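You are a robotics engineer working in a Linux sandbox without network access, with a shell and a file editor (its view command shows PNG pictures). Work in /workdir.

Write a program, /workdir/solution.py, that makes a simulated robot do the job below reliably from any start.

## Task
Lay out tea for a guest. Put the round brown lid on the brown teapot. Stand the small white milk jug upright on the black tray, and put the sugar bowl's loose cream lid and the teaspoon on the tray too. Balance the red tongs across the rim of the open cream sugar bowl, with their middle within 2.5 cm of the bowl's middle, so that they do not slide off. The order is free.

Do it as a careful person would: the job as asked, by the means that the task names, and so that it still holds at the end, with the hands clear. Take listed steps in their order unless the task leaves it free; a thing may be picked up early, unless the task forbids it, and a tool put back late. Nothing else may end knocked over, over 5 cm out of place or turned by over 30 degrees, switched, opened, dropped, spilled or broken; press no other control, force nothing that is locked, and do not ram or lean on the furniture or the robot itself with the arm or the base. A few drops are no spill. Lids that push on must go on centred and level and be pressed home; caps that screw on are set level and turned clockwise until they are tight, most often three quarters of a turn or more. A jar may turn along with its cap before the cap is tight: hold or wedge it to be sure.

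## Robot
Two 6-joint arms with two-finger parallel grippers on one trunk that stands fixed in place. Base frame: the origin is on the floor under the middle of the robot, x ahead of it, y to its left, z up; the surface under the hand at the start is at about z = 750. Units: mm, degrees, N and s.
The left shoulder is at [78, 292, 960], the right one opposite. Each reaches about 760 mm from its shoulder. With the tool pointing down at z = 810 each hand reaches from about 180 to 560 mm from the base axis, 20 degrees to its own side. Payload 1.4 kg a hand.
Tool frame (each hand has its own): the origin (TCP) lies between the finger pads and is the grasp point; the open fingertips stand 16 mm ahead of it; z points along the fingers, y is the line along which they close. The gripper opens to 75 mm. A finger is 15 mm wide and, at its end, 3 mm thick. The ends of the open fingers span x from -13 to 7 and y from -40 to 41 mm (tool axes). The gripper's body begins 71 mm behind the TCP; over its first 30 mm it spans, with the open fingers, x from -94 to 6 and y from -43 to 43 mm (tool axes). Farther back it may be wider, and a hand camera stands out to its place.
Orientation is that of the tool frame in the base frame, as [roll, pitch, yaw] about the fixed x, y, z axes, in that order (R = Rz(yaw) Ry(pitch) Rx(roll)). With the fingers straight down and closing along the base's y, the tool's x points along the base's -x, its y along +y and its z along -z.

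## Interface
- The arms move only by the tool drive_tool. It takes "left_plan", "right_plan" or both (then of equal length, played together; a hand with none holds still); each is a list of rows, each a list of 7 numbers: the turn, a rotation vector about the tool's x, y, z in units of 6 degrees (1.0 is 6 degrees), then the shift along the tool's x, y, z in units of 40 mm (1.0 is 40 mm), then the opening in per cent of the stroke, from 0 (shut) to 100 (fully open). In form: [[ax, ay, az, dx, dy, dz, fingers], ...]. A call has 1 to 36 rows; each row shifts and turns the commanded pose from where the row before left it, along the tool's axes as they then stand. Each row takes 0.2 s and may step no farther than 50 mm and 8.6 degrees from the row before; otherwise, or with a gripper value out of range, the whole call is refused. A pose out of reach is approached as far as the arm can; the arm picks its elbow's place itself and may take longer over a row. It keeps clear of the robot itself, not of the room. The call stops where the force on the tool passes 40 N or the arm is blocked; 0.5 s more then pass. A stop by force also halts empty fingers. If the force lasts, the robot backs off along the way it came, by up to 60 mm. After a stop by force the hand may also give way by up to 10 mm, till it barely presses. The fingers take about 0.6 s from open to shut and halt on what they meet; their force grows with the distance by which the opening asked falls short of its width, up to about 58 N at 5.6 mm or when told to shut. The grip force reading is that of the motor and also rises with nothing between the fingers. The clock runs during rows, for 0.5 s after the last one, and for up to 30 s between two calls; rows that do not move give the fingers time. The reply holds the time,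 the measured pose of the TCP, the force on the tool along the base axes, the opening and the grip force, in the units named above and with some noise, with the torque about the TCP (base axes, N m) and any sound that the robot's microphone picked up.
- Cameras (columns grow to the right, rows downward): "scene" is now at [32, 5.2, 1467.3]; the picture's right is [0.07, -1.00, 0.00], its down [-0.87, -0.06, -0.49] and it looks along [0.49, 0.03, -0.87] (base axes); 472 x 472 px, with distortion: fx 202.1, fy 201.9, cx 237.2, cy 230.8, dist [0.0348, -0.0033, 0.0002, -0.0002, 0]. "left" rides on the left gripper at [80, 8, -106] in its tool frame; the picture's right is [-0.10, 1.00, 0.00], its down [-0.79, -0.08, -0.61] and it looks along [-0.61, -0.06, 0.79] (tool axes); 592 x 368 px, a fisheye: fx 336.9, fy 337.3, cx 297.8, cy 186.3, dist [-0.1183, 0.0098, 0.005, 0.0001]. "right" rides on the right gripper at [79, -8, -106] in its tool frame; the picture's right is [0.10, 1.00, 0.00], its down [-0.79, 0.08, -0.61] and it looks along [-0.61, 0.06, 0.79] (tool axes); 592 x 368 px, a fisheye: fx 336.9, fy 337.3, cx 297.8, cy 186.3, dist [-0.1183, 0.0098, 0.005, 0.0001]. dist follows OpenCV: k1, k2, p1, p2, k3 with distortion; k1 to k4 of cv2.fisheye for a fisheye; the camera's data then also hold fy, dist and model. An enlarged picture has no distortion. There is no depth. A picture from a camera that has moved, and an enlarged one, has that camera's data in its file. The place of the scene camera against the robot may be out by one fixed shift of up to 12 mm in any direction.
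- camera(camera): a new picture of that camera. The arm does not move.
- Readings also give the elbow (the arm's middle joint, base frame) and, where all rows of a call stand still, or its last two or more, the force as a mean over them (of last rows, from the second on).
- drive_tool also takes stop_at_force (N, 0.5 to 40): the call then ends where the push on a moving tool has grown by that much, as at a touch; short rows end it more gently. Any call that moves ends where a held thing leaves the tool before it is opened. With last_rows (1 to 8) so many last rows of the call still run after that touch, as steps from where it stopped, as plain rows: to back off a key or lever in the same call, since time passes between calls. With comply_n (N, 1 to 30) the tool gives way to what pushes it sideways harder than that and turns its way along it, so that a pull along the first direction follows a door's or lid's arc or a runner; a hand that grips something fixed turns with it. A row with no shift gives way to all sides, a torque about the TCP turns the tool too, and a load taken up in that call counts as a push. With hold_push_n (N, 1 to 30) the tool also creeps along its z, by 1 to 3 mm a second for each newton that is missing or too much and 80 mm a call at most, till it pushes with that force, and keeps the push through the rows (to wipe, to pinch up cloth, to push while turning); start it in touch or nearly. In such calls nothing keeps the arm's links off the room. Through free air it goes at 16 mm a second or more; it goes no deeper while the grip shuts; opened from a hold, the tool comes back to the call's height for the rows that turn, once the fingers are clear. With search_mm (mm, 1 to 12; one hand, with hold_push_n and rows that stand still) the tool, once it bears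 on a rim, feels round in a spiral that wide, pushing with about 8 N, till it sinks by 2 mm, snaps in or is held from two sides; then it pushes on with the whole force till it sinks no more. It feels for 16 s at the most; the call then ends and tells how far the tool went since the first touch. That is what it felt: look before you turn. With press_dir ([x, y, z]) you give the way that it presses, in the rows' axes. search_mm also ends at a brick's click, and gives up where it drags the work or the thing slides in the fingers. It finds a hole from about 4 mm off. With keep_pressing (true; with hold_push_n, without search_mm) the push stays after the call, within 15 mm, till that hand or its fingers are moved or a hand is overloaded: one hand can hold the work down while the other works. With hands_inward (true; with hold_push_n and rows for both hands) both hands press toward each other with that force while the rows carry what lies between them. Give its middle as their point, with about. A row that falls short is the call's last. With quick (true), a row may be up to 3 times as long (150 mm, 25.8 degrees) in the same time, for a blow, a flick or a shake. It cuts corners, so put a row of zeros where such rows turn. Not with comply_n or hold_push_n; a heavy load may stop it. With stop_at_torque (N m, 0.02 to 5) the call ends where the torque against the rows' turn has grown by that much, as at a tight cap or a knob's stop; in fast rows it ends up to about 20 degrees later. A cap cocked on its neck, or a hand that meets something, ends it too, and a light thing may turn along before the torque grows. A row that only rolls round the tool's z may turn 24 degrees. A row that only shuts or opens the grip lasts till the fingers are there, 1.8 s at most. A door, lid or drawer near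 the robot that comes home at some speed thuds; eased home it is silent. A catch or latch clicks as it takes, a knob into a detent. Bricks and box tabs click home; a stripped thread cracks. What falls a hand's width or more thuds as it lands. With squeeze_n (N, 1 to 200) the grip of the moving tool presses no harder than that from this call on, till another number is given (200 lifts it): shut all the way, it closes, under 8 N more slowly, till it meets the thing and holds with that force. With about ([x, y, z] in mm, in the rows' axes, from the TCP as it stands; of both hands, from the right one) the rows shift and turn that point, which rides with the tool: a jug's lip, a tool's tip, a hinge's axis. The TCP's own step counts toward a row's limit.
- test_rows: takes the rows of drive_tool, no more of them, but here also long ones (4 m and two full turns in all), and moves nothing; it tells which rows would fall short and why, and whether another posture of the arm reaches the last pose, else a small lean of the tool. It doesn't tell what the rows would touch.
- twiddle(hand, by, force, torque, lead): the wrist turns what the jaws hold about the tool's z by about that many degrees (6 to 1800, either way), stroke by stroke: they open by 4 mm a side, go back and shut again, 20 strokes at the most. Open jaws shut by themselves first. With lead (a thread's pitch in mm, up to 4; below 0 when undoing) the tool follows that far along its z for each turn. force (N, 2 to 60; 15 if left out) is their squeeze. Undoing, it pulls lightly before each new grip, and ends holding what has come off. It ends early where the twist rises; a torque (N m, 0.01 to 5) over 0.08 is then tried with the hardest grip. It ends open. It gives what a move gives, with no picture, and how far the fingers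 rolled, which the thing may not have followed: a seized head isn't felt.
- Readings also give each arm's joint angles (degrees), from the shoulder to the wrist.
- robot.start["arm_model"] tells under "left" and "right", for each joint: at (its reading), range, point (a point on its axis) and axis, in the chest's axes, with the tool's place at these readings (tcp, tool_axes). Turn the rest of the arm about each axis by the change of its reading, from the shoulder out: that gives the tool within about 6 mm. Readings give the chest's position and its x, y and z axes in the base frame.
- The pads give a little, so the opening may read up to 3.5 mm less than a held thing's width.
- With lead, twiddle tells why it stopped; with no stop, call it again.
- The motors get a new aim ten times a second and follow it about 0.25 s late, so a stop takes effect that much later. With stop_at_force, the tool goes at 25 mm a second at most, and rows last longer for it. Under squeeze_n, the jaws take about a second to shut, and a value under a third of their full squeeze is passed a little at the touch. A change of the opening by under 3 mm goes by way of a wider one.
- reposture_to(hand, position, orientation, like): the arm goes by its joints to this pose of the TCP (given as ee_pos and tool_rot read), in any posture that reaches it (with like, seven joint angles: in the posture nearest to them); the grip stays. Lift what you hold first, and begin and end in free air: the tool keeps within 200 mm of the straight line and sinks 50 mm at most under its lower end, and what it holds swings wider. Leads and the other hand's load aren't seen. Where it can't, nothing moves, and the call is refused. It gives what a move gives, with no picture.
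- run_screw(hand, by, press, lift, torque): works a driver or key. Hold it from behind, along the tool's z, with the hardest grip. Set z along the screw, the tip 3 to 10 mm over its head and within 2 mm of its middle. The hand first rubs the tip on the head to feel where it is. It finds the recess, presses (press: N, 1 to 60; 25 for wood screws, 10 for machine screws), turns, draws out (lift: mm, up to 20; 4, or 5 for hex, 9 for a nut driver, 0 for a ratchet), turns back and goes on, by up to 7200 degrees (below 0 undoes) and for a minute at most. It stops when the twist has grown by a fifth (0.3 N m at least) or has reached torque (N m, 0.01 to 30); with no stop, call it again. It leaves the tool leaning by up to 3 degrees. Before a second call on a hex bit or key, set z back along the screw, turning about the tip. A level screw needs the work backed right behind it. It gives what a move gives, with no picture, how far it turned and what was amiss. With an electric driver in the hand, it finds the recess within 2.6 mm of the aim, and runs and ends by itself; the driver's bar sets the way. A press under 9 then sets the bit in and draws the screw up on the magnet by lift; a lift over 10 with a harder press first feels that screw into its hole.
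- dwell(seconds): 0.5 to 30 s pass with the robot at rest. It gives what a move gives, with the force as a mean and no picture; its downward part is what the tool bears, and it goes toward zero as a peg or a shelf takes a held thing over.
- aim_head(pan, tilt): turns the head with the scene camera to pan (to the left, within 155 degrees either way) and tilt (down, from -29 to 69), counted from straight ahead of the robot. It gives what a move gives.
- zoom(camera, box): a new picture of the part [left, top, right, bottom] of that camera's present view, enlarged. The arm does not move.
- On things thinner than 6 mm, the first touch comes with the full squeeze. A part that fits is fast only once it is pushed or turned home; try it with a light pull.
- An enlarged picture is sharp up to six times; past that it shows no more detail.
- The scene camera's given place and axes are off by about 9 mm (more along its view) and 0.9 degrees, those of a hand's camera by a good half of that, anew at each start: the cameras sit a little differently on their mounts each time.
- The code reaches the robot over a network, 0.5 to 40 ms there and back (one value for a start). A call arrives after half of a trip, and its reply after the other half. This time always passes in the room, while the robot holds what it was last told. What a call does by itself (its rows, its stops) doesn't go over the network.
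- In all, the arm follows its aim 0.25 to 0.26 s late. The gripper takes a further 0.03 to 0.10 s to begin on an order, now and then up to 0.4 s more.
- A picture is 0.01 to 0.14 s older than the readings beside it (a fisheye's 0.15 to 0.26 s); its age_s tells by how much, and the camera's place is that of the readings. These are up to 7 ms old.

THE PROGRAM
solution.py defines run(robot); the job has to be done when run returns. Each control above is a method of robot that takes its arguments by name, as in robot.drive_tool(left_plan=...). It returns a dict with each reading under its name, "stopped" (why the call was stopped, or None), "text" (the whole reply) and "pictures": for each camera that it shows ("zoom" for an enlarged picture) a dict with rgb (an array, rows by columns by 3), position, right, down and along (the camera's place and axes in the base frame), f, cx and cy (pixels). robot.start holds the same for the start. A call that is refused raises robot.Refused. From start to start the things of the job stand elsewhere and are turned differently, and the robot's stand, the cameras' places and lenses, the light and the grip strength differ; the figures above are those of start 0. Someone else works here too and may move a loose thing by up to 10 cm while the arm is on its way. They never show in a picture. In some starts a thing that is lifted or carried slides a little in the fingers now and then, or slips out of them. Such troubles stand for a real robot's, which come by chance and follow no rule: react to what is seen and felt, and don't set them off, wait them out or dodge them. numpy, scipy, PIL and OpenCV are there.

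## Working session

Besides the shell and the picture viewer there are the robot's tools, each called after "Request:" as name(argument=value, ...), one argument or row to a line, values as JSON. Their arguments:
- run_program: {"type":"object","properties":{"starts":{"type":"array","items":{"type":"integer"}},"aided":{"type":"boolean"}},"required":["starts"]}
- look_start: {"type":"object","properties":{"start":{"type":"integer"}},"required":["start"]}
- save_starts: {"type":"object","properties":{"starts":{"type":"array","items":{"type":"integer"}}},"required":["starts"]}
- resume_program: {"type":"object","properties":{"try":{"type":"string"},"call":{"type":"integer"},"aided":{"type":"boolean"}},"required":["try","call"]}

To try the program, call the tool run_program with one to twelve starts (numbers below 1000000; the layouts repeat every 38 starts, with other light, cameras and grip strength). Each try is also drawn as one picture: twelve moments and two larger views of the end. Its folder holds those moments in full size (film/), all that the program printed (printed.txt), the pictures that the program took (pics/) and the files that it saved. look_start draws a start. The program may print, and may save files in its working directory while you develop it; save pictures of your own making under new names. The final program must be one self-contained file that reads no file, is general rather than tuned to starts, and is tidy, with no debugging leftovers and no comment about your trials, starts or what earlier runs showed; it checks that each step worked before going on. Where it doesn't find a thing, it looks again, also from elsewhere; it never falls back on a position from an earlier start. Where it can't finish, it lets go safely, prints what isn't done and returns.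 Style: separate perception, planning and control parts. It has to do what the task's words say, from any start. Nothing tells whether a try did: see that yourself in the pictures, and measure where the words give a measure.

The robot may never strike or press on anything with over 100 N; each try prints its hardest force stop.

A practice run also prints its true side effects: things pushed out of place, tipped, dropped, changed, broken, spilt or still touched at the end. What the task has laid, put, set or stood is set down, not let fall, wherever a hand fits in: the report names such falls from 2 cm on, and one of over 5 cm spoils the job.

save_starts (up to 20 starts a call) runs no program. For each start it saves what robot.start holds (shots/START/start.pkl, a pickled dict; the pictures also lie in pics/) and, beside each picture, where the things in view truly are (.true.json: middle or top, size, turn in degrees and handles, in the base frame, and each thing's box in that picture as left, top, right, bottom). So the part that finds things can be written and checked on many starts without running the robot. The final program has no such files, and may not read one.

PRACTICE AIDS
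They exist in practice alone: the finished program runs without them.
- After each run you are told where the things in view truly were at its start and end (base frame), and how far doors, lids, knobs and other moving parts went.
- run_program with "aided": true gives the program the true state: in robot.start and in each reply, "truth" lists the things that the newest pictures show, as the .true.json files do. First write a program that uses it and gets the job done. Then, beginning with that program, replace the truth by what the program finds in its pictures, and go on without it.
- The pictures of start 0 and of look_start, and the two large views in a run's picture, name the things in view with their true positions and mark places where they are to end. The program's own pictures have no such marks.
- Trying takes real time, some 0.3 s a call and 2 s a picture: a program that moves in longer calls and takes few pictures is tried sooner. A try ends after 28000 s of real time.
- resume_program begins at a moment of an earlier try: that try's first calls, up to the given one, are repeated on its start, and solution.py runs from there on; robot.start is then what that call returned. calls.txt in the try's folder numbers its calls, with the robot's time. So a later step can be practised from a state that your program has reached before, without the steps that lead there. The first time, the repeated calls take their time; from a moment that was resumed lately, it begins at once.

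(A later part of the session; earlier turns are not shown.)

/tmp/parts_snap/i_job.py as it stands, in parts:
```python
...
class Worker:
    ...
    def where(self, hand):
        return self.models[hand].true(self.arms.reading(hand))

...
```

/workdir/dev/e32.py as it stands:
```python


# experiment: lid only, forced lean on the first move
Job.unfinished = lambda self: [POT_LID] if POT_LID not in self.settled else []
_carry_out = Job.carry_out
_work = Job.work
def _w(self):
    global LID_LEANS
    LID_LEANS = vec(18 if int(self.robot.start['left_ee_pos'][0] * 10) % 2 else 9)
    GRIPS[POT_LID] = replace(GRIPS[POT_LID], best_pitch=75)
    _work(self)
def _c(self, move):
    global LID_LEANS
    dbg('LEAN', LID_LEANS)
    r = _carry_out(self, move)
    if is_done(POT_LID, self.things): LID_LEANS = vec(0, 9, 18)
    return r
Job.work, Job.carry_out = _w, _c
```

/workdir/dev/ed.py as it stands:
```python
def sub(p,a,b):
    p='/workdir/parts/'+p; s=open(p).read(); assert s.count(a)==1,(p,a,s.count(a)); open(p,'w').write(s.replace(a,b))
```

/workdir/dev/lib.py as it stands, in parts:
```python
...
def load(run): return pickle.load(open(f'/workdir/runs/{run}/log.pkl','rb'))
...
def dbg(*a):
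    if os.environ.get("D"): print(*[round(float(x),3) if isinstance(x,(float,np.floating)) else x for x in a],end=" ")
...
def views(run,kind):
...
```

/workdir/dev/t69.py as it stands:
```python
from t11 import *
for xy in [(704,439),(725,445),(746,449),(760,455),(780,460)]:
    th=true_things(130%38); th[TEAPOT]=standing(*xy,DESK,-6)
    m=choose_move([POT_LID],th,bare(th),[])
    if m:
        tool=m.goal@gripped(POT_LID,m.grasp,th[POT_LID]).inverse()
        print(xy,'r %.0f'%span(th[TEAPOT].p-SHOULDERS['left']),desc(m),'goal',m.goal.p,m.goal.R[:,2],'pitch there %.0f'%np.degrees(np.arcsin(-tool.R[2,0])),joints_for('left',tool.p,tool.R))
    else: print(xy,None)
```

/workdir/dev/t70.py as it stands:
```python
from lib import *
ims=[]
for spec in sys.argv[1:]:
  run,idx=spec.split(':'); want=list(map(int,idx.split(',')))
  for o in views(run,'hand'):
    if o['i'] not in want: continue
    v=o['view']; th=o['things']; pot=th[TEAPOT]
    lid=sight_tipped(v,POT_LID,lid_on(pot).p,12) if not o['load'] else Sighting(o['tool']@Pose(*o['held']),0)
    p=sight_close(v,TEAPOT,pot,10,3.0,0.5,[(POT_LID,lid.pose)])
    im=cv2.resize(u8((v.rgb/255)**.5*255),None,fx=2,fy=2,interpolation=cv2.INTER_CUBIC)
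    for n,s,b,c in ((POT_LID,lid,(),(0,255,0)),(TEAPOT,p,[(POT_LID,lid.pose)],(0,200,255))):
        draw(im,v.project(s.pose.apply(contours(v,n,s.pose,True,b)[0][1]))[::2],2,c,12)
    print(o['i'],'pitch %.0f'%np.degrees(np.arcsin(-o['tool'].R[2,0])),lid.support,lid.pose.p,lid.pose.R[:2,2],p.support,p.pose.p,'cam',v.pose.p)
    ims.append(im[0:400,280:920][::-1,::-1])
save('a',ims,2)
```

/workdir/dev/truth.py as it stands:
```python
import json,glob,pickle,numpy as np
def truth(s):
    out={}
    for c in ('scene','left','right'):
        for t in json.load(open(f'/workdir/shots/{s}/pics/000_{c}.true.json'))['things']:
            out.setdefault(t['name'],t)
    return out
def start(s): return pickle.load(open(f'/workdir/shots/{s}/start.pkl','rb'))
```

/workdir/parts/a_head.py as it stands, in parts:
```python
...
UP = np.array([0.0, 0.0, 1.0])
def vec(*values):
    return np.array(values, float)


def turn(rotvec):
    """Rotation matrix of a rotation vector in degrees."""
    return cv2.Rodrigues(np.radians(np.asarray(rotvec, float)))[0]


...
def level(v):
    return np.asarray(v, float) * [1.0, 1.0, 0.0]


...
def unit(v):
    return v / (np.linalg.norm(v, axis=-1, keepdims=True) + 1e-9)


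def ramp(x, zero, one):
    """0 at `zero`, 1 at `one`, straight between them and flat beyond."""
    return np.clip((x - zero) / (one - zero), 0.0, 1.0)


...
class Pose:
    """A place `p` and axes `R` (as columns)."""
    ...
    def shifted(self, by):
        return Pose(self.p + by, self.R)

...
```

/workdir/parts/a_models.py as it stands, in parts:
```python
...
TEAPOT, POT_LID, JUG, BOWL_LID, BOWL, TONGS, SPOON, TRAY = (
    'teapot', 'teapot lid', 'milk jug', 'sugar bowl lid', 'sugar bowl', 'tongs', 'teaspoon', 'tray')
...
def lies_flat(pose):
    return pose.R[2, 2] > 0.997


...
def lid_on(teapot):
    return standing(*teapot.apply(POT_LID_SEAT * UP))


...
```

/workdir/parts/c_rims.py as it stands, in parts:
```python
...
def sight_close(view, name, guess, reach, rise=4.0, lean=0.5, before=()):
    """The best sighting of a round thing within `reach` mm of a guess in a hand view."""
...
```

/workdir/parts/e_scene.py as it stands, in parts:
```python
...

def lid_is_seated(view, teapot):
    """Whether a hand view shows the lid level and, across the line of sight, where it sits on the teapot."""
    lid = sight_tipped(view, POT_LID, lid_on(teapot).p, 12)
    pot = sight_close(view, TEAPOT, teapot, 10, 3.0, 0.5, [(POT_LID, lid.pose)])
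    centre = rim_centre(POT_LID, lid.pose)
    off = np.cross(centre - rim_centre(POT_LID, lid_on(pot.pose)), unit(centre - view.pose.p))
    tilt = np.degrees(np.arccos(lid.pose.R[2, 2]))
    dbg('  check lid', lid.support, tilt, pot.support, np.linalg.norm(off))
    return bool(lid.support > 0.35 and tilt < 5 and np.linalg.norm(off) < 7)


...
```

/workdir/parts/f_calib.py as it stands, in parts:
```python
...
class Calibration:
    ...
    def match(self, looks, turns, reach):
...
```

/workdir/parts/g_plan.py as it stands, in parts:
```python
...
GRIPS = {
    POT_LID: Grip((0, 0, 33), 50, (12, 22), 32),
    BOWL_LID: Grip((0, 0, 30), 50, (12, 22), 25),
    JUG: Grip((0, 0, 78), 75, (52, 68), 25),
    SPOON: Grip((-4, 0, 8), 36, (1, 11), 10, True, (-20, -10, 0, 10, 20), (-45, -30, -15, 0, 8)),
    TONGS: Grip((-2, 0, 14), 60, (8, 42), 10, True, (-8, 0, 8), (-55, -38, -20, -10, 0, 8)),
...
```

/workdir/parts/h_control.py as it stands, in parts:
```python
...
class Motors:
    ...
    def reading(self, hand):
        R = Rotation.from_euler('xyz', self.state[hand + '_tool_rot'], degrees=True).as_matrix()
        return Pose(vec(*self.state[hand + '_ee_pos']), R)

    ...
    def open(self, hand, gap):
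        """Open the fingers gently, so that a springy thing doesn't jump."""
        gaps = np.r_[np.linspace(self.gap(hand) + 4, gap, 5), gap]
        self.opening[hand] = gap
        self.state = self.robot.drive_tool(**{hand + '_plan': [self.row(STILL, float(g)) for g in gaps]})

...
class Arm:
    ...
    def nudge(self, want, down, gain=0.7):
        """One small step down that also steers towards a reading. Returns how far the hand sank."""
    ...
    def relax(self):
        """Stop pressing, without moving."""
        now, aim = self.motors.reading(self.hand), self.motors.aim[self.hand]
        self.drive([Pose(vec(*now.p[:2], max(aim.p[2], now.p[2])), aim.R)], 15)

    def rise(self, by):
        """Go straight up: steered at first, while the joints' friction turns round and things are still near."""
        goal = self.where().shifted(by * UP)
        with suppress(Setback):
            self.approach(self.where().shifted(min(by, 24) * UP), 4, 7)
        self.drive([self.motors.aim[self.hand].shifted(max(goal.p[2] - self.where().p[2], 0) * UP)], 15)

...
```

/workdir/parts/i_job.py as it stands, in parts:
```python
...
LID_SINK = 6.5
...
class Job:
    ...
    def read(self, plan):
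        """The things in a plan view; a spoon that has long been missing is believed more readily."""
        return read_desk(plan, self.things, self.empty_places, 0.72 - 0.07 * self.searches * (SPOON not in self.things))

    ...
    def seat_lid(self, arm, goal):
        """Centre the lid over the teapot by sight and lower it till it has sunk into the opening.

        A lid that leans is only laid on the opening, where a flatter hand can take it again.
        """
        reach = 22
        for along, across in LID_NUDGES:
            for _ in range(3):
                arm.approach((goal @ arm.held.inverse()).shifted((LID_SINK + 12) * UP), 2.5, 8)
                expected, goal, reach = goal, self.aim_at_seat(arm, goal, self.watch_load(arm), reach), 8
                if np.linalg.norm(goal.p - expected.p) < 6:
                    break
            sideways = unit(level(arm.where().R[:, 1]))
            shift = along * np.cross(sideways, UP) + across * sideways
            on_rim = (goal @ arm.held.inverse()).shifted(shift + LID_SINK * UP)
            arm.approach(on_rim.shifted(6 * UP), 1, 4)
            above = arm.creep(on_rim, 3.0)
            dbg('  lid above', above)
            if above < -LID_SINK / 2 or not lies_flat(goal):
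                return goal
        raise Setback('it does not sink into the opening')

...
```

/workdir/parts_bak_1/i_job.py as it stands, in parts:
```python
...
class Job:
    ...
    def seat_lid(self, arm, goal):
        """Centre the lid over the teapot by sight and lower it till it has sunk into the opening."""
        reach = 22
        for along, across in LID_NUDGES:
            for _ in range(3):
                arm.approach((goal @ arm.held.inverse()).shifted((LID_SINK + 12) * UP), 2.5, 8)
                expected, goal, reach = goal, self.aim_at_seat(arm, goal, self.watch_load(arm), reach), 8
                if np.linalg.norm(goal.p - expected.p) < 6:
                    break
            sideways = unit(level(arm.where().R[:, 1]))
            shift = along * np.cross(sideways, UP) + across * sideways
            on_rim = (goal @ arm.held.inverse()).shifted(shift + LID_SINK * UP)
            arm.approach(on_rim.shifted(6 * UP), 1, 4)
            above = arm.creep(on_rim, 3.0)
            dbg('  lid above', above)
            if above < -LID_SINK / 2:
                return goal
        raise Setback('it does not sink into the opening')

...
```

View /workdir/v/a.png

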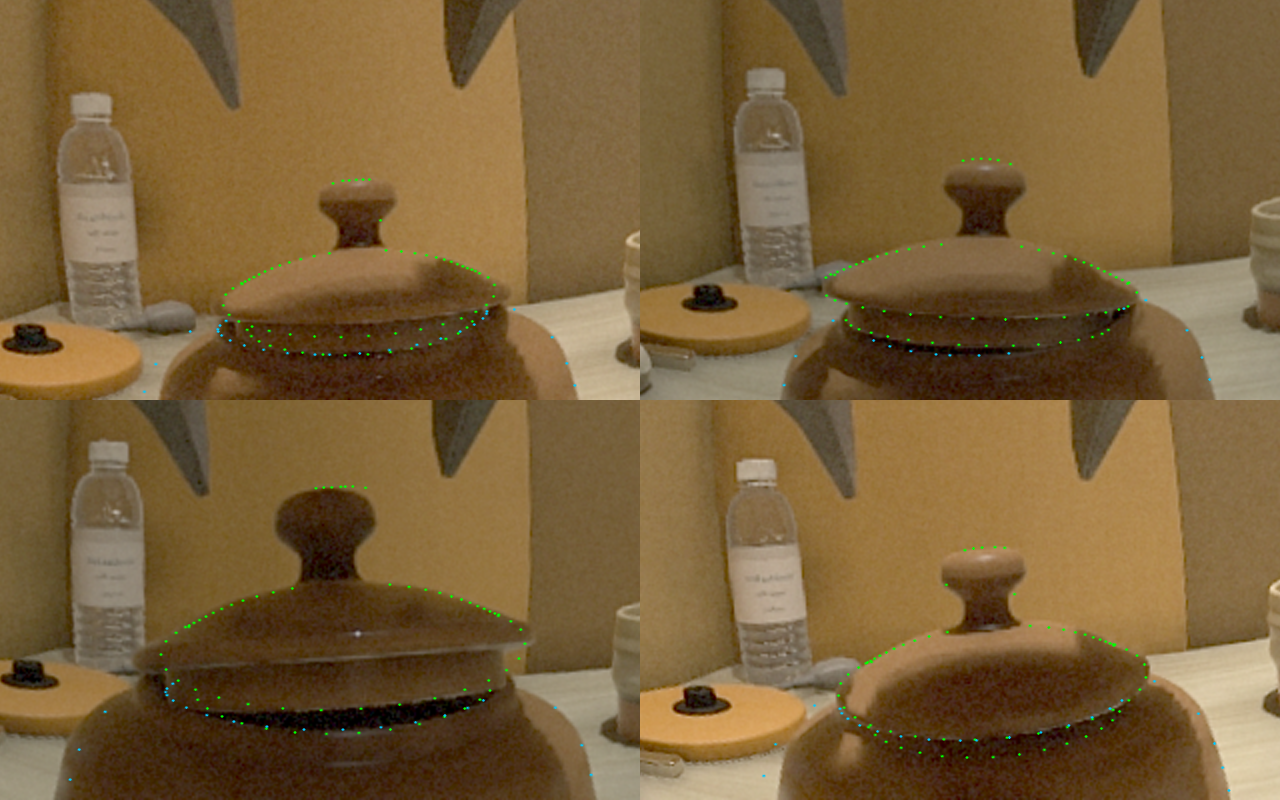

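```bash
cd /workdir/dev; cat > t71.py <<'E'
from lib import *
for spec in sys.argv[1:]:
  run,idx=spec.split(':'); want=list(map(int,idx.split(',')))
  for o in views(run,'hand'):
    if o['i'] not in want: continue
    v=o['view']; pot=o['things'][TEAPOT]; place=lid_on(pot).p
    out=unit(level(place-v.pose.p)); side=np.cross(UP,out); r=[]
    for a in range(-16,25,4):
        s=sight_close(v,POT_LID,Pose(place+abs(a)/4*UP,turn(a*side)),12,4.0,2.0)
        r.append('%d:%.2f(%.0f,%.0f,%.0f)'%(a,s.support,np.degrees(np.arcsin(s.pose.R[:,2]@out)),(s.pose.p-place)@out,s.pose.p[2]-place[2]))
    print(run[4:],o['i'],' '.join(r))
E
python3 t71.py 029_start12:95 029_start33:378,107,131,258 029_start26:94 029_start3:108 029_start16:94 027_start126:498,612,636,663
```

```text
start12 95 -16:0.40(-17,8,-2) -12:0.38(-13,13,-2) -8:0.39(-6,13,-0) -4:0.42(-4,8,1) 0:0.52(1,13,1) 4:0.53(8,-1,2) 8:0.57(6,11,1) 12:0.54(11,-3,2) 16:0.57(14,21,-1) 20:0.46(18,19,-1) 24:0.39(25,-3,1)
start33 107 -16:0.36(-15,9,-2) -12:0.39(-14,4,-1) -8:0.44(-12,-3,0) -4:0.34(-3,-13,-3) 0:0.43(-0,16,-1) 4:0.45(2,11,0) 8:0.48(5,20,-1) 12:0.46(9,16,-0) 16:0.45(14,13,0) 20:0.42(18,9,0) 24:0.36(24,4,4)
start33 131 -16:0.37(-15,15,1) -12:0.31(-9,12,2) -8:0.38(-9,18,4) -4:0.48(-3,11,4) 0:0.47(1,12,4) 4:0.50(4,13,4) 8:0.52(10,4,4) 12:0.49(12,-9,5) 16:0.47(18,5,4) 20:0.54(21,11,2) 24:0.52(23,1,4)
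start33 258 -16:0.41(-14,6,10) -12:0.45(-12,3,10) -8:0.32(-6,-1,8) -4:0.33(-3,-6,7) 0:0.26(1,-14,-4) 4:0.33(5,-2,7) 8:0.46(6,-8,8) 12:0.47(9,13,10) 16:0.39(15,2,8) 20:0.46(22,-2,6) 24:0.41(24,0,6)
start33 378 -16:0.41(-17,-9,3) -12:0.44(-11,14,4) -8:0.44(-10,14,4) -4:0.55(-4,11,4) 0:0.55(-3,8,5) 4:0.54(1,3,5) 8:0.52(7,4,5) 12:0.58(12,-5,5) 16:0.48(17,-9,4) 20:0.46(22,6,3) 24:0.46(24,9,2)
start26 94 -16:0.26(-16,-2,-3) -12:0.34(-11,15,-4) -8:0.50(-3,5,-1) -4:0.50(-2,4,-1) 0:0.52(-0,1,-1) 4:0.51(0,0,-1) 8:0.54(6,18,-7) 12:0.47(10,-3,-1) 16:0.43(13,-6,-0) 20:0.40(20,-13,0) 24:0.40(24,-14,-0)
start3 108 -16:0.34(-15,-13,-0) -12:0.55(-7,2,-2) -8:0.56(-7,-0,-1) -4:0.54(-7,-1,-1) 0:0.59(-6,-1,-1) 4:0.56(-0,-4,1) 8:0.50(5,3,0) 12:0.46(13,1,0) 16:0.42(15,10,-1) 20:0.42(20,12,-2) 24:0.37(26,6,-1)
start16 94 -16:0.36(-17,13,-3) -12:0.44(-10,11,-4) -8:0.50(-8,6,-1) -4:0.58(-1,-1,1) 0:0.58(-1,-0,1) 4:0.61(4,-1,2) 8:0.63(6,-1,2) 12:0.57(9,-6,3) 16:0.53(12,3,1) 20:0.41(20,14,-1) 24:0.39(25,17,-3)
start126 498 -16:0.26(-16,-12,2) -12:0.29(-14,-13,3) -8:0.31(-6,10,4) -4:0.38(-0,12,-0) 0:0.40(-0,8,2) 4:0.39(3,17,-1) 8:0.42(6,12,2) 12:0.42(7,9,2) 16:0.36(16,14,1) 20:0.31(21,-12,1) 24:0.33(26,-3,1)
start126 612 -16:0.38(-14,-9,0) -12:0.37(-9,0,0) -8:0.39(-5,6,0) -4:0.41(-4,11,0) 0:0.44(-1,4,1) 4:0.42(3,11,1) 8:0.40(5,9,1) 12:0.38(10,3,1) 16:0.32(16,-0,1) 20:0.27(19,6,1) 24:0.26(24,-1,2)
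start126 636 -16:0.28(-15,-9,-0) -12:0.32(-9,5,-1) -8:0.38(-4,8,-1) -4:0.41(-2,6,-0) 0:0.40(-1,6,-0) 4:0.38(5,12,-1) 8:0.35(9,6,-1) 12:0.34(12,2,-0) 16:0.32(15,0,-0) 20:0.28(20,-2,0) 24:0.29(26,8,-2)
start126 663 -16:0.28(-17,-7,-1) -12:0.29(-13,12,-2) -8:0.25(-8,8,-1) -4:0.24(-6,5,-1) 0:0.35(1,-4,0) 4:0.35(2,-1,0) 8:0.33(8,-3,1) 12:0.34(10,-4,1) 16:0.32(14,-7,1) 20:0.28(21,16,-2) 24:0.32(25,3,-1)
```

```bash
cd /workdir/dev; cat > t72.py <<'E'
from lib import *
import re
rows=[]
for d in sorted(glob.glob('/workdir/runs/02[0-479]_*')):
    if not os.path.exists(d+'/views.pkl'): continue
    V=[o for o in pickle.load(open(d+'/views.pkl','rb')) if o['kind']=='hand' and o['load']==POT_LID]
    k=0; off=None; first=True
    for l in open(d+'/dbg.txt'):
        if 'MOVE teapot lid' in l: k=0
        m=re.match(r'(\d+) +TRUE teapot lid \[[^\]]*\] \S+ \[([^\]]*)\]',l)
        if m:
            p=np.array(m.group(2).split(),float)
            if p[2]>861: off=p
        m=re.match(r'(\d+) \S+ +lid above (\S+)',l)
        if m and off is not None:
            o=[o for o in V if o['i']<int(m.group(1))][-1]; R=o['tool'][1]; side=unit(level(R[:,1])); out=np.cross(side,UP)
            nud=(-1,-1,1.5,-3.5)
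            if k<4: rows.append((np.degrees(np.arcsin(-R[2,0])),level(off)@out-nud[k],level(off)@side,float(m.group(2)),k))
            k+=1
rows=np.array(rows)
for lo,hi in ((0,27),(27,33),(33,38),(38,43),(43,48),(48,53),(53,58),(58,70)):
    for kk in ((0,),(1,2,3)):
        r=rows[(rows[:,0]>lo)&(rows[:,0]<=hi)&np.isin(rows[:,4],kk)]
        if len(r): print(lo,hi,kk,len(r),'along %.1f sd %.1f  across %.1f sd %.1f  sunk %.2f'%(r[:,1].mean(),r[:,1].std(),r[:,2].mean(),r[:,2].std(),np.mean(r[:,3]<-3.25)))
E
python3 t72.py
```

```text
0 27 (0,) 3 along 1.4 sd 1.4  across 0.6 sd 0.8  sunk 1.00
27 33 (0,) 14 along 0.4 sd 1.1  across 0.3 sd 0.5  sunk 0.86
27 33 (1, 2, 3) 5 along 0.3 sd 1.3  across 0.5 sd 0.5  sunk 0.20
33 38 (0,) 10 along 1.5 sd 1.9  across 0.6 sd 0.7  sunk 0.70
33 38 (1, 2, 3) 5 along 2.7 sd 0.5  across 0.7 sd 0.6  sunk 0.40
38 43 (0,) 6 along 0.6 sd 1.8  across 0.0 sd 0.7  sunk 0.83
38 43 (1, 2, 3) 1 along 3.2 sd 0.0  across -0.2 sd 0.0  sunk 1.00
43 48 (0,) 7 along 0.3 sd 1.1  across 0.4 sd 0.9  sunk 0.71
43 48 (1, 2, 3) 2 along 0.2 sd 0.8  across 0.1 sd 1.1  sunk 1.00
48 53 (0,) 3 along -1.8 sd 0.8  across 0.1 sd 0.4  sunk 0.67
48 53 (1, 2, 3) 2 along -1.3 sd 0.8  across 0.8 sd 0.0  sunk 0.50
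53 58 (0,) 4 along -5.8 sd 4.2  across 2.2 sd 0.6  sunk 0.25
53 58 (1, 2, 3) 5 along -2.7 sd 0.5  across 1.2 sd 1.1  sunk 0.20
58 70 (0,) 5 along -6.5 sd 2.9  across 1.8 sd 3.7  sunk 0.20
58 70 (1, 2, 3) 7 along -7.3 sd 3.4  across 0.7 sd 3.9  sunk 0.14
```

```bash
cd /workdir/dev; cat > /tmp/p.py <<'E'
from ed import sub
sub('g_plan.py','vec(0, 9, 18)','vec(0, 9)')
sub('i_job.py','''        """Centre the lid over the teapot by sight and lower it till it has sunk into the opening.

        A lid that leans is only laid on the opening, where a flatter hand can take it again.
        """
''','''        """Centre the lid over the teapot by sight and lower it till it has sunk into the opening."""
''')
sub('i_job.py','if above < -LID_SINK / 2 or not lies_flat(goal):','if above < -LID_SINK / 2:')
sub('i_job.py','''            sideways = unit(level(arm.where().R[:, 1]))
            shift = along * np.cross(sideways, UP) + across * sideways
''','''            tool = arm.where()
            sideways = unit(level(tool.R[:, 1]))
            shift = (along + grazing_error(tool)) * np.cross(sideways, UP) + across * sideways
''')
sub('e_scene.py','''def lid_is_seated(view, teapot):''','''def grazing_error(tool):
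    """How much nearer the teapot's opening seems than it is, where a flat hand sees it nearly edge on."""
    return 7 * ramp(np.degrees(np.arcsin(-tool.R[2, 0])), 46, 61)


def lid_is_seated(view, teapot):''')
E
PYTHONPATH=. python3 /tmp/p.py; sed -i 's/LID_LEANS = vec(18 if.*/LID_LEANS = vec(9)/; s/vec(0, 9, 18)/vec(0, 9)/; s/best_pitch=75/best_pitch=110/' e32.py; cd ..; ./build.sh dev/e32.py; cd dev; python3 t69.py
```

```text
(704, 439) r 659 l50/40 5.7 goal [704. 439. 834.] [-0.  0.  1.] pitch there 50 (array([12.18, 58.72, 53.12, 18.16, -0.  , -0.  ]), np.float64(30.13299141051641))
(725, 445) r 681 l55/41 15.5 goal [725. 445. 834.] [0. 0. 1.] pitch there 55 (array([12.3 , 61.38, 51.46, 12.15,  0.  ,  0.  ]), np.float64(27.673726422328684))
(746, 449) r 702 l50/40 20.4 goal [746.  449.  839.3] [-0.15 -0.03  0.99] pitch there 59 (array([12.25, 63.32, 49.56,  8.11, -0.  ,  0.  ]), np.float64(24.977929054825722))
(760, 455) r 717 l55/41 29.8 goal [760.  455.  839.3] [-0.15 -0.03  0.99] pitch there 64 (array([12.49, 64.89, 50.5 ,  0.61, -0.  ,  0.  ]), np.float64(26.29344925985049))
(780, 460) None
```

Request:
run_program(
  starts=[33,12,64,71,88],
  aided=true,
)

```text
start 33: the program ran to its end; ended at 148 s after 155 calls; force stops 0; side effects: none; picture: runs/030_start33/film.png
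truly, at the start (base frame, mm): teapot lid middle [643.0, 282.0, 770.0], turned -13.0 degrees; teapot middle [710.0, 479.0, 797.0], turned -10.0 degrees; milk jug middle [608.0, -10.0, 800.0], turned 0.0 degrees; tea tray top [415.0, -266.0, 755.0], turned 93.0 degrees; sugar bowl lid middle [706.0, 108.0, 768.0], turned 139.0 degrees; teaspoon middle [447.0, -51.0, 757.0], turned 17.0 degrees; tongs middle [553.0, 276.0, 765.0], turned -90.0 degrees; sugar bowl middle [473.0, 135.0, 782.0], turned 99.0 degrees; leather tray middle [415.0, -266.0, 761.0], turned 93.0 degrees
truly, at the end (base frame, mm): teapot lid middle [715.0, 480.0, 854.0], turned 31.0 degrees; teapot middle [710.0, 479.0, 797.0], turned -10.0 degrees; milk jug middle [608.0, -10.0, 800.0], turned 0.0 degrees; tea tray top [415.0, -266.0, 755.0], turned 93.0 degrees; sugar bowl lid middle [706.0, 108.0, 768.0], turned 139.0 degrees; teaspoon middle [447.0, -51.0, 757.0], turned 17.0 degrees; tongs middle [553.0, 276.0, 765.0], turned -90.0 degrees; sugar bowl middle [473.0, 135.0, 782.0], turned 99.0 degrees; leather tray middle [415.0, -266.0, 761.0], turned 93.0 degrees; tea bag middle [597.0, -460.0, 760.0]
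truly, parts that move: top desk drawer slides from 0 (shut) to 360 (open) mm: 0 at the start, 0 to 0 on the way, 0 at the end; kettle lid turns from 0 (shut) to 80 (open) degrees: 0 at the start, 0 to 0 on the way, 0 at the end; kettle switch turns from 0 (shut) to 14 (open) degrees: 0 at the start, 0 to 0 on the way, 0 at the end; kettle lid button slides from 0 (shut) to 3 (open) mm: -0 at the start, -0 to -0 on the way, -0 at the end; earbud case lid turns from 0 (shut) to 100 (open) degrees: -0 at the start, -0 to -0 on the way, -0 at the end
Moving the teapot lid: the hand camera does not find the teapot lid.
Tea is laid out.

start 12: the program ran to its end; ended at 110 s after 120 calls; force stops 0; side effects: none; picture: runs/030_start12/film.png
truly, at the start (base frame, mm): teapot lid middle [512.0, 322.0, 770.0], turned -48.0 degrees; teapot middle [704.0, 439.0, 797.0], turned -6.0 degrees; milk jug middle [545.0, -44.0, 800.0], turned -2.0 degrees; tea tray top [410.0, -270.0, 755.0], turned -90.0 degrees; sugar bowl lid middle [643.0, 61.0, 768.0], turned -82.0 degrees; teaspoon middle [336.0, -37.0, 757.0], turned 144.0 degrees; tongs middle [372.0, 368.0, 765.0], turned -90.0 degrees; sugar bowl middle [327.0, 174.0, 782.0], turned 158.0 degrees; leather tray middle [410.0, -270.0, 761.0], turned -90.0 degrees; top desk drawer middle [459.0, 80.0, 613.0], slid to 0.0 (shut 0.0, open 360.0)
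truly, at the end (base frame, mm): teapot lid middle [709.0, 440.0, 857.0], turned -92.0 degrees; teapot middle [704.0, 439.0, 797.0], turned -6.0 degrees; milk jug middle [545.0, -44.0, 800.0], turned -2.0 degrees; tea tray top [410.0, -270.0, 755.0], turned -90.0 degrees; sugar bowl lid middle [643.0, 61.0, 768.0], turned -82.0 degrees; teaspoon middle [336.0, -37.0, 757.0], turned 144.0 degrees; tongs middle [372.0, 368.0, 765.0], turned -90.0 degrees; sugar bowl middle [327.0, 174.0, 782.0], turned 158.0 degrees; leather tray middle [410.0, -270.0, 761.0], turned -90.0 degrees; tea bag middle [547.0, -510.0, 760.0]
truly, parts that move: top desk drawer slides from 0 (shut) to 360 (open) mm: 0 at the start, 0 to 0 on the way, 0 at the end; kettle lid turns from 0 (shut) to 80 (open) degrees: 0 at the start, 0 to 0 on the way, 0 at the end; kettle switch turns from 0 (shut) to 14 (open) degrees: 0 at the start, 0 to 0 on the way, 0 at the end; desk light switch rocker turns from -7 (shut) to 7 (open) degrees: 7 at the start, 7 to 7 on the way, 7 at the end; kettle lid button slides from 0 (shut) to 3 (open) mm: -0 at the start, -0 to -0 on the way, -0 at the end; earbud case lid turns from 0 (shut) to 100 (open) degrees: -0 at the start, -0 to -0 on the way, -0 at the end
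Tea is laid out.

start 64: the program ran to its end; ended at 509 s after 597 calls; force stops 0; side effects: none; picture: runs/030_start64/film.png
truly, at the start (base frame, mm): teapot lid middle [519.0, 232.0, 770.0], turned -79.0 degrees; teapot middle [689.0, 479.0, 797.0], turned -168.0 degrees; milk jug middle [630.0, -21.0, 800.0], turned -31.0 degrees; tea tray top [410.0, -220.0, 755.0], turned -90.0 degrees; sugar bowl lid middle [626.0, 115.0, 768.0], turned -132.0 degrees; teaspoon middle [398.0, 11.0, 757.0], turned 8.0 degrees; tongs middle [515.0, 422.0, 765.0], turned -90.0 degrees; sugar bowl middle [288.0, 183.0, 782.0], turned -96.0 degrees; leather tray middle [410.0, -220.0, 761.0], turned -90.0 degrees; top desk drawer middle [459.0, 130.0, 613.0], slid to 0.0 (shut 0.0, open 360.0)
truly, at the end (base frame, mm): teapot lid middle [686.0, 478.0, 854.0], turned -44.0 degrees; teapot middle [688.0, 479.0, 797.0], turned -167.0 degrees; milk jug middle [630.0, -21.0, 800.0], turned -31.0 degrees; tea tray top [410.0, -220.0, 755.0], turned -90.0 degrees; sugar bowl lid middle [626.0, 115.0, 768.0], turned -132.0 degrees; teaspoon middle [398.0, 11.0, 757.0], turned 8.0 degrees; tongs middle [515.0, 422.0, 765.0], turned -90.0 degrees; sugar bowl middle [288.0, 183.0, 782.0], turned -96.0 degrees; tea bag middle [547.0, -460.0, 760.0]; leather tray middle [410.0, -220.0, 761.0], turned -90.0 degrees
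truly, parts that move: top desk drawer slides from 0 (shut) to 360 (open) mm: 0 at the start, 0 to 0 on the way, 0 at the end; kettle lid turns from 0 (shut) to 80 (open) degrees: 0 at the start, 0 to 0 on the way, 0 at the end; kettle switch turns from 0 (shut) to 14 (open) degrees: 0 at the start, 0 to 0 on the way, 0 at the end; kettle lid button slides from 0 (shut) to 3 (open) mm: -0 at the start, -0 to -0 on the way, -0 at the end; desk light switch rocker turns from -7 (shut) to 7 (open) degrees: 7 at the start, 7 to 7 on the way, 7 at the end; earbud case lid turns from 0 (shut) to 100 (open) degrees: -0 at the start, -0 to -0 on the way, -0 at the end
The teapot lid did not stay in place.
The teapot lid did not stay in place.
Moving the teapot lid: it does not sink into the opening.
Tea is laid out.

start 71: the program ran to its end; ended at 110 s after 114 calls; force stops 0; side effects: none; picture: runs/030_start71/film.png
truly, at the start (base frame, mm): teapot lid middle [643.0, 282.0, 770.0], turned -13.0 degrees; teapot middle [710.0, 479.0, 797.0], turned -10.0 degrees; milk jug middle [608.0, -10.0, 800.0], turned 0.0 degrees; tea tray top [415.0, -266.0, 755.0], turned 93.0 degrees; sugar bowl lid middle [706.0, 108.0, 768.0], turned 139.0 degrees; teaspoon middle [447.0, -51.0, 757.0], turned 17.0 degrees; tongs middle [553.0, 276.0, 765.0], turned -90.0 degrees; sugar bowl middle [473.0, 135.0, 782.0], turned 99.0 degrees; leather tray middle [415.0, -266.0, 761.0], turned 93.0 degrees
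truly, at the end (base frame, mm): teapot lid middle [713.0, 479.0, 857.0], turned 64.0 degrees; teapot middle [710.0, 479.0, 797.0], turned -10.0 degrees; milk jug middle [608.0, -10.0, 800.0], turned 0.0 degrees; tea tray top [415.0, -266.0, 755.0], turned 93.0 degrees; sugar bowl lid middle [706.0, 108.0, 768.0], turned 139.0 degrees; teaspoon middle [447.0, -51.0, 757.0], turned 17.0 degrees; tongs middle [553.0, 276.0, 765.0], turned -90.0 degrees; sugar bowl middle [473.0, 135.0, 782.0], turned 99.0 degrees; leather tray middle [415.0, -266.0, 761.0], turned 93.0 degrees; tea bag middle [597.0, -460.0, 760.0]
truly, parts that move: top desk drawer slides from 0 (shut) to 360 (open) mm: 0 at the start, 0 to 0 on the way, 0 at the end; kettle lid turns from 0 (shut) to 80 (open) degrees: 0 at the start, 0 to 0 on the way, 0 at the end; kettle switch turns from 0 (shut) to 14 (open) degrees: 0 at the start, 0 to 0 on the way, 0 at the end; kettle lid button slides from 0 (shut) to 3 (open) mm: -0 at the start, -0 to -0 on the way, -0 at the end; earbud case lid turns from 0 (shut) to 100 (open) degrees: -0 at the start, -0 to -0 on the way, -0 at the end
Tea is laid out.

start 88: the program ran to its end; ended at 109 s after 119 calls; force stops 0; side effects: none; picture: runs/030_start88/film.png
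truly, at the start (base frame, mm): teapot lid middle [512.0, 322.0, 770.0], turned -48.0 degrees; teapot middle [704.0, 439.0, 797.0], turned -6.0 degrees; milk jug middle [545.0, -44.0, 800.0], turned -2.0 degrees; tea tray top [410.0, -270.0, 755.0], turned -90.0 degrees; sugar bowl lid middle [643.0, 61.0, 768.0], turned -82.0 degrees; teaspoon middle [336.0, -37.0, 757.0], turned 144.0 degrees; tongs middle [372.0, 368.0, 765.0], turned -90.0 degrees; sugar bowl middle [327.0, 174.0, 782.0], turned 158.0 degrees; leather tray middle [410.0, -270.0, 761.0], turned -90.0 degrees; top desk drawer middle [459.0, 80.0, 613.0], slid to 0.0 (shut 0.0, open 360.0)
truly, at the end (base frame, mm): teapot lid middle [709.0, 440.0, 857.0], turned -89.0 degrees; teapot middle [704.0, 439.0, 797.0], turned -6.0 degrees; milk jug middle [545.0, -44.0, 800.0], turned -2.0 degrees; tea tray top [410.0, -270.0, 755.0], turned -90.0 degrees; sugar bowl lid middle [643.0, 61.0, 768.0], turned -82.0 degrees; teaspoon middle [336.0, -37.0, 757.0], turned 144.0 degrees; tongs middle [372.0, 368.0, 765.0], turned -90.0 degrees; sugar bowl middle [327.0, 174.0, 782.0], turned 158.0 degrees; leather tray middle [410.0, -270.0, 761.0], turned -90.0 degrees; tea bag middle [547.0, -510.0, 760.0]
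truly, parts that move: top desk drawer slides from 0 (shut) to 360 (open) mm: 0 at the start, 0 to 0 on the way, 0 at the end; kettle lid turns from 0 (shut) to 80 (open) degrees: 0 at the start, 0 to 0 on the way, 0 at the end; kettle switch turns from 0 (shut) to 14 (open) degrees: 0 at the start, 0 to 0 on the way, 0 at the end; desk light switch rocker turns from -7 (shut) to 7 (open) degrees: 7 at the start, 7 to 7 on the way, 7 at the end; kettle lid button slides from 0 (shut) to 3 (open) mm: -0 at the start, -0 to -0 on the way, -0 at the end; earbud case lid turns from 0 (shut) to 100 (open) degrees: -0 at the start, -0 to -0 on the way, -0 at the end
Tea is laid out.
```

```bash
cd /workdir; for s in 12 71 88 64; do echo == $s; grep "MOVE\|SETBACK\|check lid\|lid above\|TRUE teapot lid" runs/030_start$s/dbg.txt | python3 -c "
import sys
L=sys.stdin.read().splitlines()
for i,l in enumerate(L):
    if 'TRUE' in l and i+1<len(L) and ('TRUE' in L[i+1] or 'check' not in L[i+1] and 'above' not in L[i+1]): continue
    print(l[:100])
" | head -32; done; cd dev; python3 t70.py 030_start12:$(grep "check lid" ../runs/030_start12/dbg.txt | cut -d' ' -f1) 030_start71:$(grep "check lid" ../runs/030_start71/dbg.txt | cut -d' ' -f1)
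```

```text
== 12
40 34.6 MOVE teapot lid left 27.48 True 50.0 [517.6  320.1  789.43] [720.29 446.24 839.3 ]
94        TRUE teapot lid [709. 441. 859.   9.] -91.0 [  2.22   2.29 859.  ]
95 92.7   lid above -8.69
97        TRUE teapot lid [709. 440. 857.   9.] -92.0 [  2.22   1.29 857.  ]
105 101.0   check lid 0.42 1.07 0.63 0.87
== 71
40 35.4 MOVE teapot lid left 28.13 True 45.0 [628.77 288.13 790.07] [705.54 481.08 839.3 ]
88        TRUE teapot lid [714. 481. 859.   9.] 65.0 [  1.24   2.49 859.  ]
88 92.0   lid above -7.49
90        TRUE teapot lid [713. 479. 857.   6.] 64.0 [  0.24   0.49 857.  ]
99 101.0   check lid 0.56 2.15 0.55 2.94
== 88
40 34.5 MOVE teapot lid left 27.52 True 50.0 [518.57 317.73 789.43] [721.42 442.58 839.3 ]
95        TRUE teapot lid [709. 441. 861.   9.] -89.0 [  2.22   2.29 861.  ]
95 92.7   lid above -6.23
97        TRUE teapot lid [709. 440. 857.   8.] -89.0 [  2.22   1.29 857.  ]
105 100.8   check lid 0.51 3.59 0.62 2.91
== 64
40 34.2 MOVE teapot lid left 26.26 True 50.0 [519.62 230.62 789.43] [698.6  473.83 839.3 ]
86        TRUE teapot lid [689. 478. 858.  11.] -56.0 [  2.74  -0.42 858.  ]
86 85.4   lid above -9.01
88        TRUE teapot lid [688. 479. 857.  11.] -56.0 [  1.74   0.58 857.  ]
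96 93.5   check lid 0.6 11.12 0.65 4.91
111 101.9 MOVE teapot lid left 5.82 True 65.0 [688.68 466.7  871.23] [696.1  471.91 834.  ]
123 121.3   check lid 0.49 3.39 0.56 7.29
165        TRUE teapot lid [692. 482. 860.   2.] -55.0 [  5.74   3.58 860.  ]
165 159.3   lid above -0.95
187        TRUE teapot lid [687. 480. 855.   1.] -55.0 [  0.74   1.58 855.  ]
187 175.3   lid above -7.61
189        TRUE teapot lid [687. 479. 854.   0.] -55.0 [  0.74   0.58 854.  ]
197 183.6   check lid 0.52 13.3 0.41 3.64
212 192.1 MOVE teapot lid left 6.18 True 65.0 [686.83 475.32 871.23] [695.59 473.01 834.  ]
223 209.3   check lid 0.51 15.6 0.52 2.83
267        TRUE teapot lid [666. 476. 862.   3.] -25.0 [-20.26  -2.42 862.  ]
267 253.1   lid above 5.27
291        TRUE teapot lid [667. 475. 862.   2.] -25.0 [-19.26  -3.42 862.  ]
291 270.3   lid above 4.97
315        TRUE teapot lid [667. 474. 862.   3.] -25.0 [-19.26  -4.42 862.  ]
317 289.1   lid above 5.79
340        TRUE teapot lid [663. 475. 861.   1.] -26.0 [-23.26  -3.42 861.  ]
340 305.9   lid above 4.67
363        TRUE teapot lid [676. 477. 861.   1.] -26.0 [-10.26  -1.42 861.  ]
363 322.6   lid above 6.4
392        TRUE teapot lid [661. 475. 861.   1.] -26.0 [-25.26  -3.42 861.  ]
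392 344.1   lid above 6.73
417        TRUE teapot lid [666. 471. 861.   0.] -26.0 [-20.26  -7.42 861.  ]
417 362.1   lid above 6.75
417 362.1 SETBACK it does not sink into the opening
472 405.1 MOVE teapot lid left 6.59 True 65.0 [679.45 464.74 871.23] [684.59 472.2  834.  ]
483 421.1   check lid 0.76 1.55 0.35 12.37
105 pitch 62 0.4249669446325591 [720.31 448.88 834.45] [ 0.02 -0.  ] 0.6317414205709441 [713.4  448.97 751.23] cam [565.36 430.22 875.2 ]
99 pitch 54 0.5582752327534225 [707.19 483.7  836.94] [0.03 0.02] 0.551852018639753 [701.13 481.26 752.25] cam [562.47 449.89 897.58]
```

View /workdir/v/a.png

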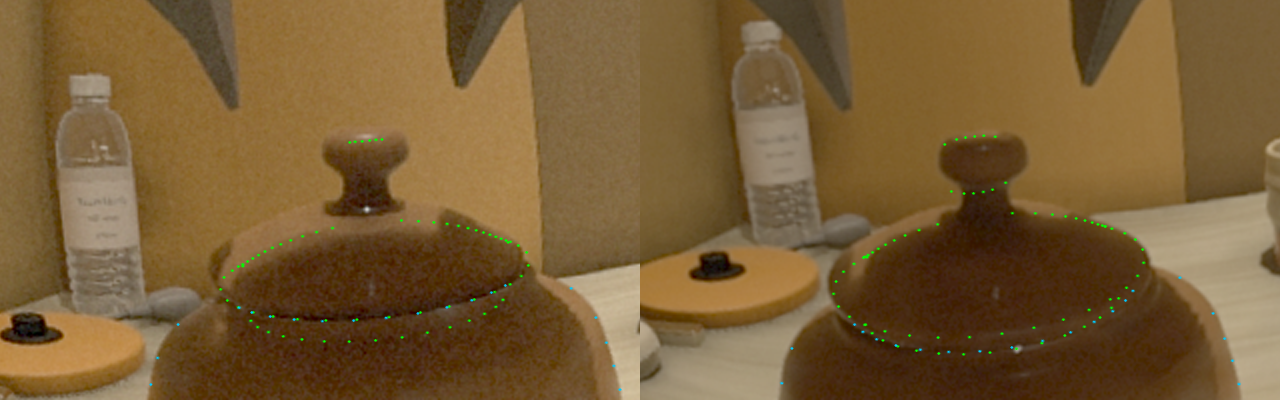

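```bash
cd /workdir/dev; cat > /tmp/p.py <<'E'
from ed import sub
sub('i_job.py','''        """Centre the lid over the teapot by sight and lower it till it has sunk into the opening."""
''','''        """Centre the lid over the teapot by sight and lower it till it has sunk into the opening.

        A lid that leans sinks with its near edge only; drawn back to that side, the rest of it clears the rim.
        """
''')
sub('i_job.py','''            sideways = unit(level(tool.R[:, 1]))
            shift = (along + grazing_error(tool)) * np.cross(sideways, UP) + across * sideways
''','''            outward = unit(np.cross(tool.R[:, 1], UP))
            shift = (along + grazing_error(tool)) * outward + across * np.cross(UP, outward)
''')
sub('i_job.py','''            if above < -LID_SINK / 2:
                return goal
''','''            if above < -LID_SINK / 2:
                if not lies_flat(goal):
                    arm.slide(-4 * outward)
                return goal
''')
sub('h_control.py','''    def rise(self, by):''','''    def slide(self, by):
        """Shift the hand sideways as far as that takes no force to speak of."""
        self.relax()
        want = self.motors.reading(self.hand).shifted(by)
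        for _ in range(4):
            self.nudge(want, 0)

    def rise(self, by):''')
E
PYTHONPATH=. python3 /tmp/p.py; python3 - <<'E'
s=open('/workdir/dev/e32.py').read()
s=s.replace("LID_LEANS = vec(0, 9)\n","LID_LEANS = vec(0, 9); GRIPS[POT_LID] = replace(GRIPS[POT_LID], best_pitch=32)\n")
open('/workdir/dev/e32.py','w').write(s)
E
cd ..; ./build.sh dev/e32.py
```

```text
(no output)
```

Request:
run_program(
  starts=[12,64,71,88],
  aided=true,
)

```text
start 12: the program ran to its end; ended at 115 s after 130 calls; force stops 0; side effects: none; picture: runs/031_start12/film.png
truly, at the start (base frame, mm): teapot lid middle [512.0, 322.0, 770.0], turned -48.0 degrees; teapot middle [704.0, 439.0, 797.0], turned -6.0 degrees; milk jug middle [545.0, -44.0, 800.0], turned -2.0 degrees; tea tray top [410.0, -270.0, 755.0], turned -90.0 degrees; sugar bowl lid middle [643.0, 61.0, 768.0], turned -82.0 degrees; teaspoon middle [336.0, -37.0, 757.0], turned 144.0 degrees; tongs middle [372.0, 368.0, 765.0], turned -90.0 degrees; sugar bowl middle [327.0, 174.0, 782.0], turned 158.0 degrees; leather tray middle [410.0, -270.0, 761.0], turned -90.0 degrees; top desk drawer middle [459.0, 80.0, 613.0], slid to 0.0 (shut 0.0, open 360.0)
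truly, at the end (base frame, mm): teapot lid middle [705.0, 439.0, 854.0], turned -90.0 degrees; teapot middle [704.0, 439.0, 797.0], turned -6.0 degrees; milk jug middle [545.0, -44.0, 800.0], turned -2.0 degrees; tea tray top [410.0, -270.0, 755.0], turned -90.0 degrees; sugar bowl lid middle [643.0, 61.0, 768.0], turned -82.0 degrees; teaspoon middle [336.0, -37.0, 757.0], turned 144.0 degrees; tongs middle [372.0, 368.0, 765.0], turned -90.0 degrees; sugar bowl middle [327.0, 174.0, 782.0], turned 158.0 degrees; leather tray middle [410.0, -270.0, 761.0], turned -90.0 degrees; tea bag middle [547.0, -510.0, 760.0]
truly, parts that move: top desk drawer slides from 0 (shut) to 360 (open) mm: 0 at the start, 0 to 0 on the way, 0 at the end; kettle lid turns from 0 (shut) to 80 (open) degrees: 0 at the start, 0 to 0 on the way, 0 at the end; kettle switch turns from 0 (shut) to 14 (open) degrees: 0 at the start, 0 to 0 on the way, 0 at the end; desk light switch rocker turns from -7 (shut) to 7 (open) degrees: 7 at the start, 7 to 7 on the way, 7 at the end; kettle lid button slides from 0 (shut) to 3 (open) mm: -0 at the start, -0 to -0 on the way, -0 at the end; earbud case lid turns from 0 (shut) to 100 (open) degrees: -0 at the start, -0 to -0 on the way, -0 at the end
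Tea is laid out.

start 64: the program ran to its end; ended at 103 s after 116 calls; force stops 0; side effects: none; picture: runs/031_start64/film.png
truly, at the start (base frame, mm): teapot lid middle [519.0, 232.0, 770.0], turned -79.0 degrees; teapot middle [689.0, 479.0, 797.0], turned -168.0 degrees; milk jug middle [630.0, -21.0, 800.0], turned -31.0 degrees; tea tray top [410.0, -220.0, 755.0], turned -90.0 degrees; sugar bowl lid middle [626.0, 115.0, 768.0], turned -132.0 degrees; teaspoon middle [398.0, 11.0, 757.0], turned 8.0 degrees; tongs middle [515.0, 422.0, 765.0], turned -90.0 degrees; sugar bowl middle [288.0, 183.0, 782.0], turned -96.0 degrees; leather tray middle [410.0, -220.0, 761.0], turned -90.0 degrees; top desk drawer middle [459.0, 130.0, 613.0], slid to 0.0 (shut 0.0, open 360.0)
truly, at the end (base frame, mm): teapot lid middle [686.0, 478.0, 857.0], turned -56.0 degrees; teapot middle [689.0, 478.0, 797.0], turned -168.0 degrees; milk jug middle [630.0, -21.0, 800.0], turned -31.0 degrees; tea tray top [410.0, -220.0, 755.0], turned -90.0 degrees; sugar bowl lid middle [626.0, 115.0, 768.0], turned -132.0 degrees; teaspoon middle [398.0, 11.0, 757.0], turned 8.0 degrees; tongs middle [515.0, 422.0, 765.0], turned -90.0 degrees; sugar bowl middle [288.0, 183.0, 782.0], turned -96.0 degrees; tea bag middle [547.0, -460.0, 760.0]; leather tray middle [410.0, -220.0, 761.0], turned -90.0 degrees
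truly, parts that move: top desk drawer slides from 0 (shut) to 360 (open) mm: 0 at the start, 0 to 0 on the way, 0 at the end; kettle lid turns from 0 (shut) to 80 (open) degrees: 0 at the start, 0 to 0 on the way, 0 at the end; kettle switch turns from 0 (shut) to 14 (open) degrees: 0 at the start, 0 to 0 on the way, 0 at the end; kettle lid button slides from 0 (shut) to 3 (open) mm: -0 at the start, -0 to -0 on the way, -0 at the end; desk light switch rocker turns from -7 (shut) to 7 (open) degrees: 7 at the start, 7 to 7 on the way, 7 at the end; earbud case lid turns from 0 (shut) to 100 (open) degrees: -0 at the start, -0 to -0 on the way, -0 at the end
Tea is laid out.

start 71: the program ran to its end; ended at 167 s after 182 calls; force stops 0; side effects: none; picture: runs/031_start71/film.png
truly, at the start (base frame, mm): teapot lid middle [643.0, 282.0, 770.0], turned -13.0 degrees; teapot middle [710.0, 479.0, 797.0], turned -10.0 degrees; milk jug middle [608.0, -10.0, 800.0], turned 0.0 degrees; tea tray top [415.0, -266.0, 755.0], turned 93.0 degrees; sugar bowl lid middle [706.0, 108.0, 768.0], turned 139.0 degrees; teaspoon middle [447.0, -51.0, 757.0], turned 17.0 degrees; tongs middle [553.0, 276.0, 765.0], turned -90.0 degrees; sugar bowl middle [473.0, 135.0, 782.0], turned 99.0 degrees; leather tray middle [415.0, -266.0, 761.0], turned 93.0 degrees
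truly, at the end (base frame, mm): teapot lid middle [625.0, 472.0, 857.0], turned -12.0 degrees; teapot middle [620.0, 471.0, 797.0], turned -9.0 degrees; milk jug middle [608.0, -10.0, 800.0], turned 0.0 degrees; tea tray top [415.0, -266.0, 755.0], turned 93.0 degrees; sugar bowl lid middle [706.0, 108.0, 768.0], turned 139.0 degrees; teaspoon middle [447.0, -51.0, 757.0], turned 17.0 degrees; tongs middle [553.0, 276.0, 765.0], turned -90.0 degrees; sugar bowl middle [473.0, 135.0, 782.0], turned 99.0 degrees; leather tray middle [415.0, -266.0, 761.0], turned 93.0 degrees; tea bag middle [597.0, -460.0, 760.0]
truly, parts that move: top desk drawer slides from 0 (shut) to 360 (open) mm: 0 at the start, 0 to 0 on the way, 0 at the end; kettle lid turns from 0 (shut) to 80 (open) degrees: 0 at the start, 0 to 0 on the way, 0 at the end; kettle switch turns from 0 (shut) to 14 (open) degrees: 0 at the start, 0 to 0 on the way, 0 at the end; kettle lid button slides from 0 (shut) to 3 (open) mm: -0 at the start, -0 to -0 on the way, -0 at the end; earbud case lid turns from 0 (shut) to 100 (open) degrees: -0 at the start, -0 to -0 on the way, -0 at the end
Moving the teapot lid: the fingers do not hold the teapot lid.
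Tea is laid out.

start 88: the program ran to its end; ended at 112 s after 127 calls; force stops 0; side effects: none; picture: runs/031_start88/film.png
truly, at the start (base frame, mm): teapot lid middle [512.0, 322.0, 770.0], turned -48.0 degrees; teapot middle [704.0, 439.0, 797.0], turned -6.0 degrees; milk jug middle [545.0, -44.0, 800.0], turned -2.0 degrees; tea tray top [410.0, -270.0, 755.0], turned -90.0 degrees; sugar bowl lid middle [643.0, 61.0, 768.0], turned -82.0 degrees; teaspoon middle [336.0, -37.0, 757.0], turned 144.0 degrees; tongs middle [372.0, 368.0, 765.0], turned -90.0 degrees; sugar bowl middle [327.0, 174.0, 782.0], turned 158.0 degrees; leather tray middle [410.0, -270.0, 761.0], turned -90.0 degrees; top desk drawer middle [459.0, 80.0, 613.0], slid to 0.0 (shut 0.0, open 360.0)
truly, at the end (base frame, mm): teapot lid middle [709.0, 439.0, 854.0], turned -88.0 degrees; teapot middle [704.0, 439.0, 797.0], turned -6.0 degrees; milk jug middle [545.0, -44.0, 800.0], turned -2.0 degrees; tea tray top [410.0, -270.0, 755.0], turned -90.0 degrees; sugar bowl lid middle [643.0, 61.0, 768.0], turned -82.0 degrees; teaspoon middle [336.0, -37.0, 757.0], turned 144.0 degrees; tongs middle [372.0, 368.0, 765.0], turned -90.0 degrees; sugar bowl middle [327.0, 174.0, 782.0], turned 158.0 degrees; leather tray middle [410.0, -270.0, 761.0], turned -90.0 degrees; tea bag middle [547.0, -510.0, 760.0]
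truly, parts that move: top desk drawer slides from 0 (shut) to 360 (open) mm: 0 at the start, 0 to 0 on the way, 0 at the end; kettle lid turns from 0 (shut) to 80 (open) degrees: 0 at the start, 0 to 0 on the way, 0 at the end; kettle switch turns from 0 (shut) to 14 (open) degrees: 0 at the start, 0 to 0 on the way, 0 at the end; desk light switch rocker turns from -7 (shut) to 7 (open) degrees: 7 at the start, 7 to 7 on the way, 7 at the end; kettle lid button slides from 0 (shut) to 3 (open) mm: -0 at the start, -0 to -0 on the way, -0 at the end; earbud case lid turns from 0 (shut) to 100 (open) degrees: -0 at the start, -0 to -0 on the way, -0 at the end
Tea is laid out.
```

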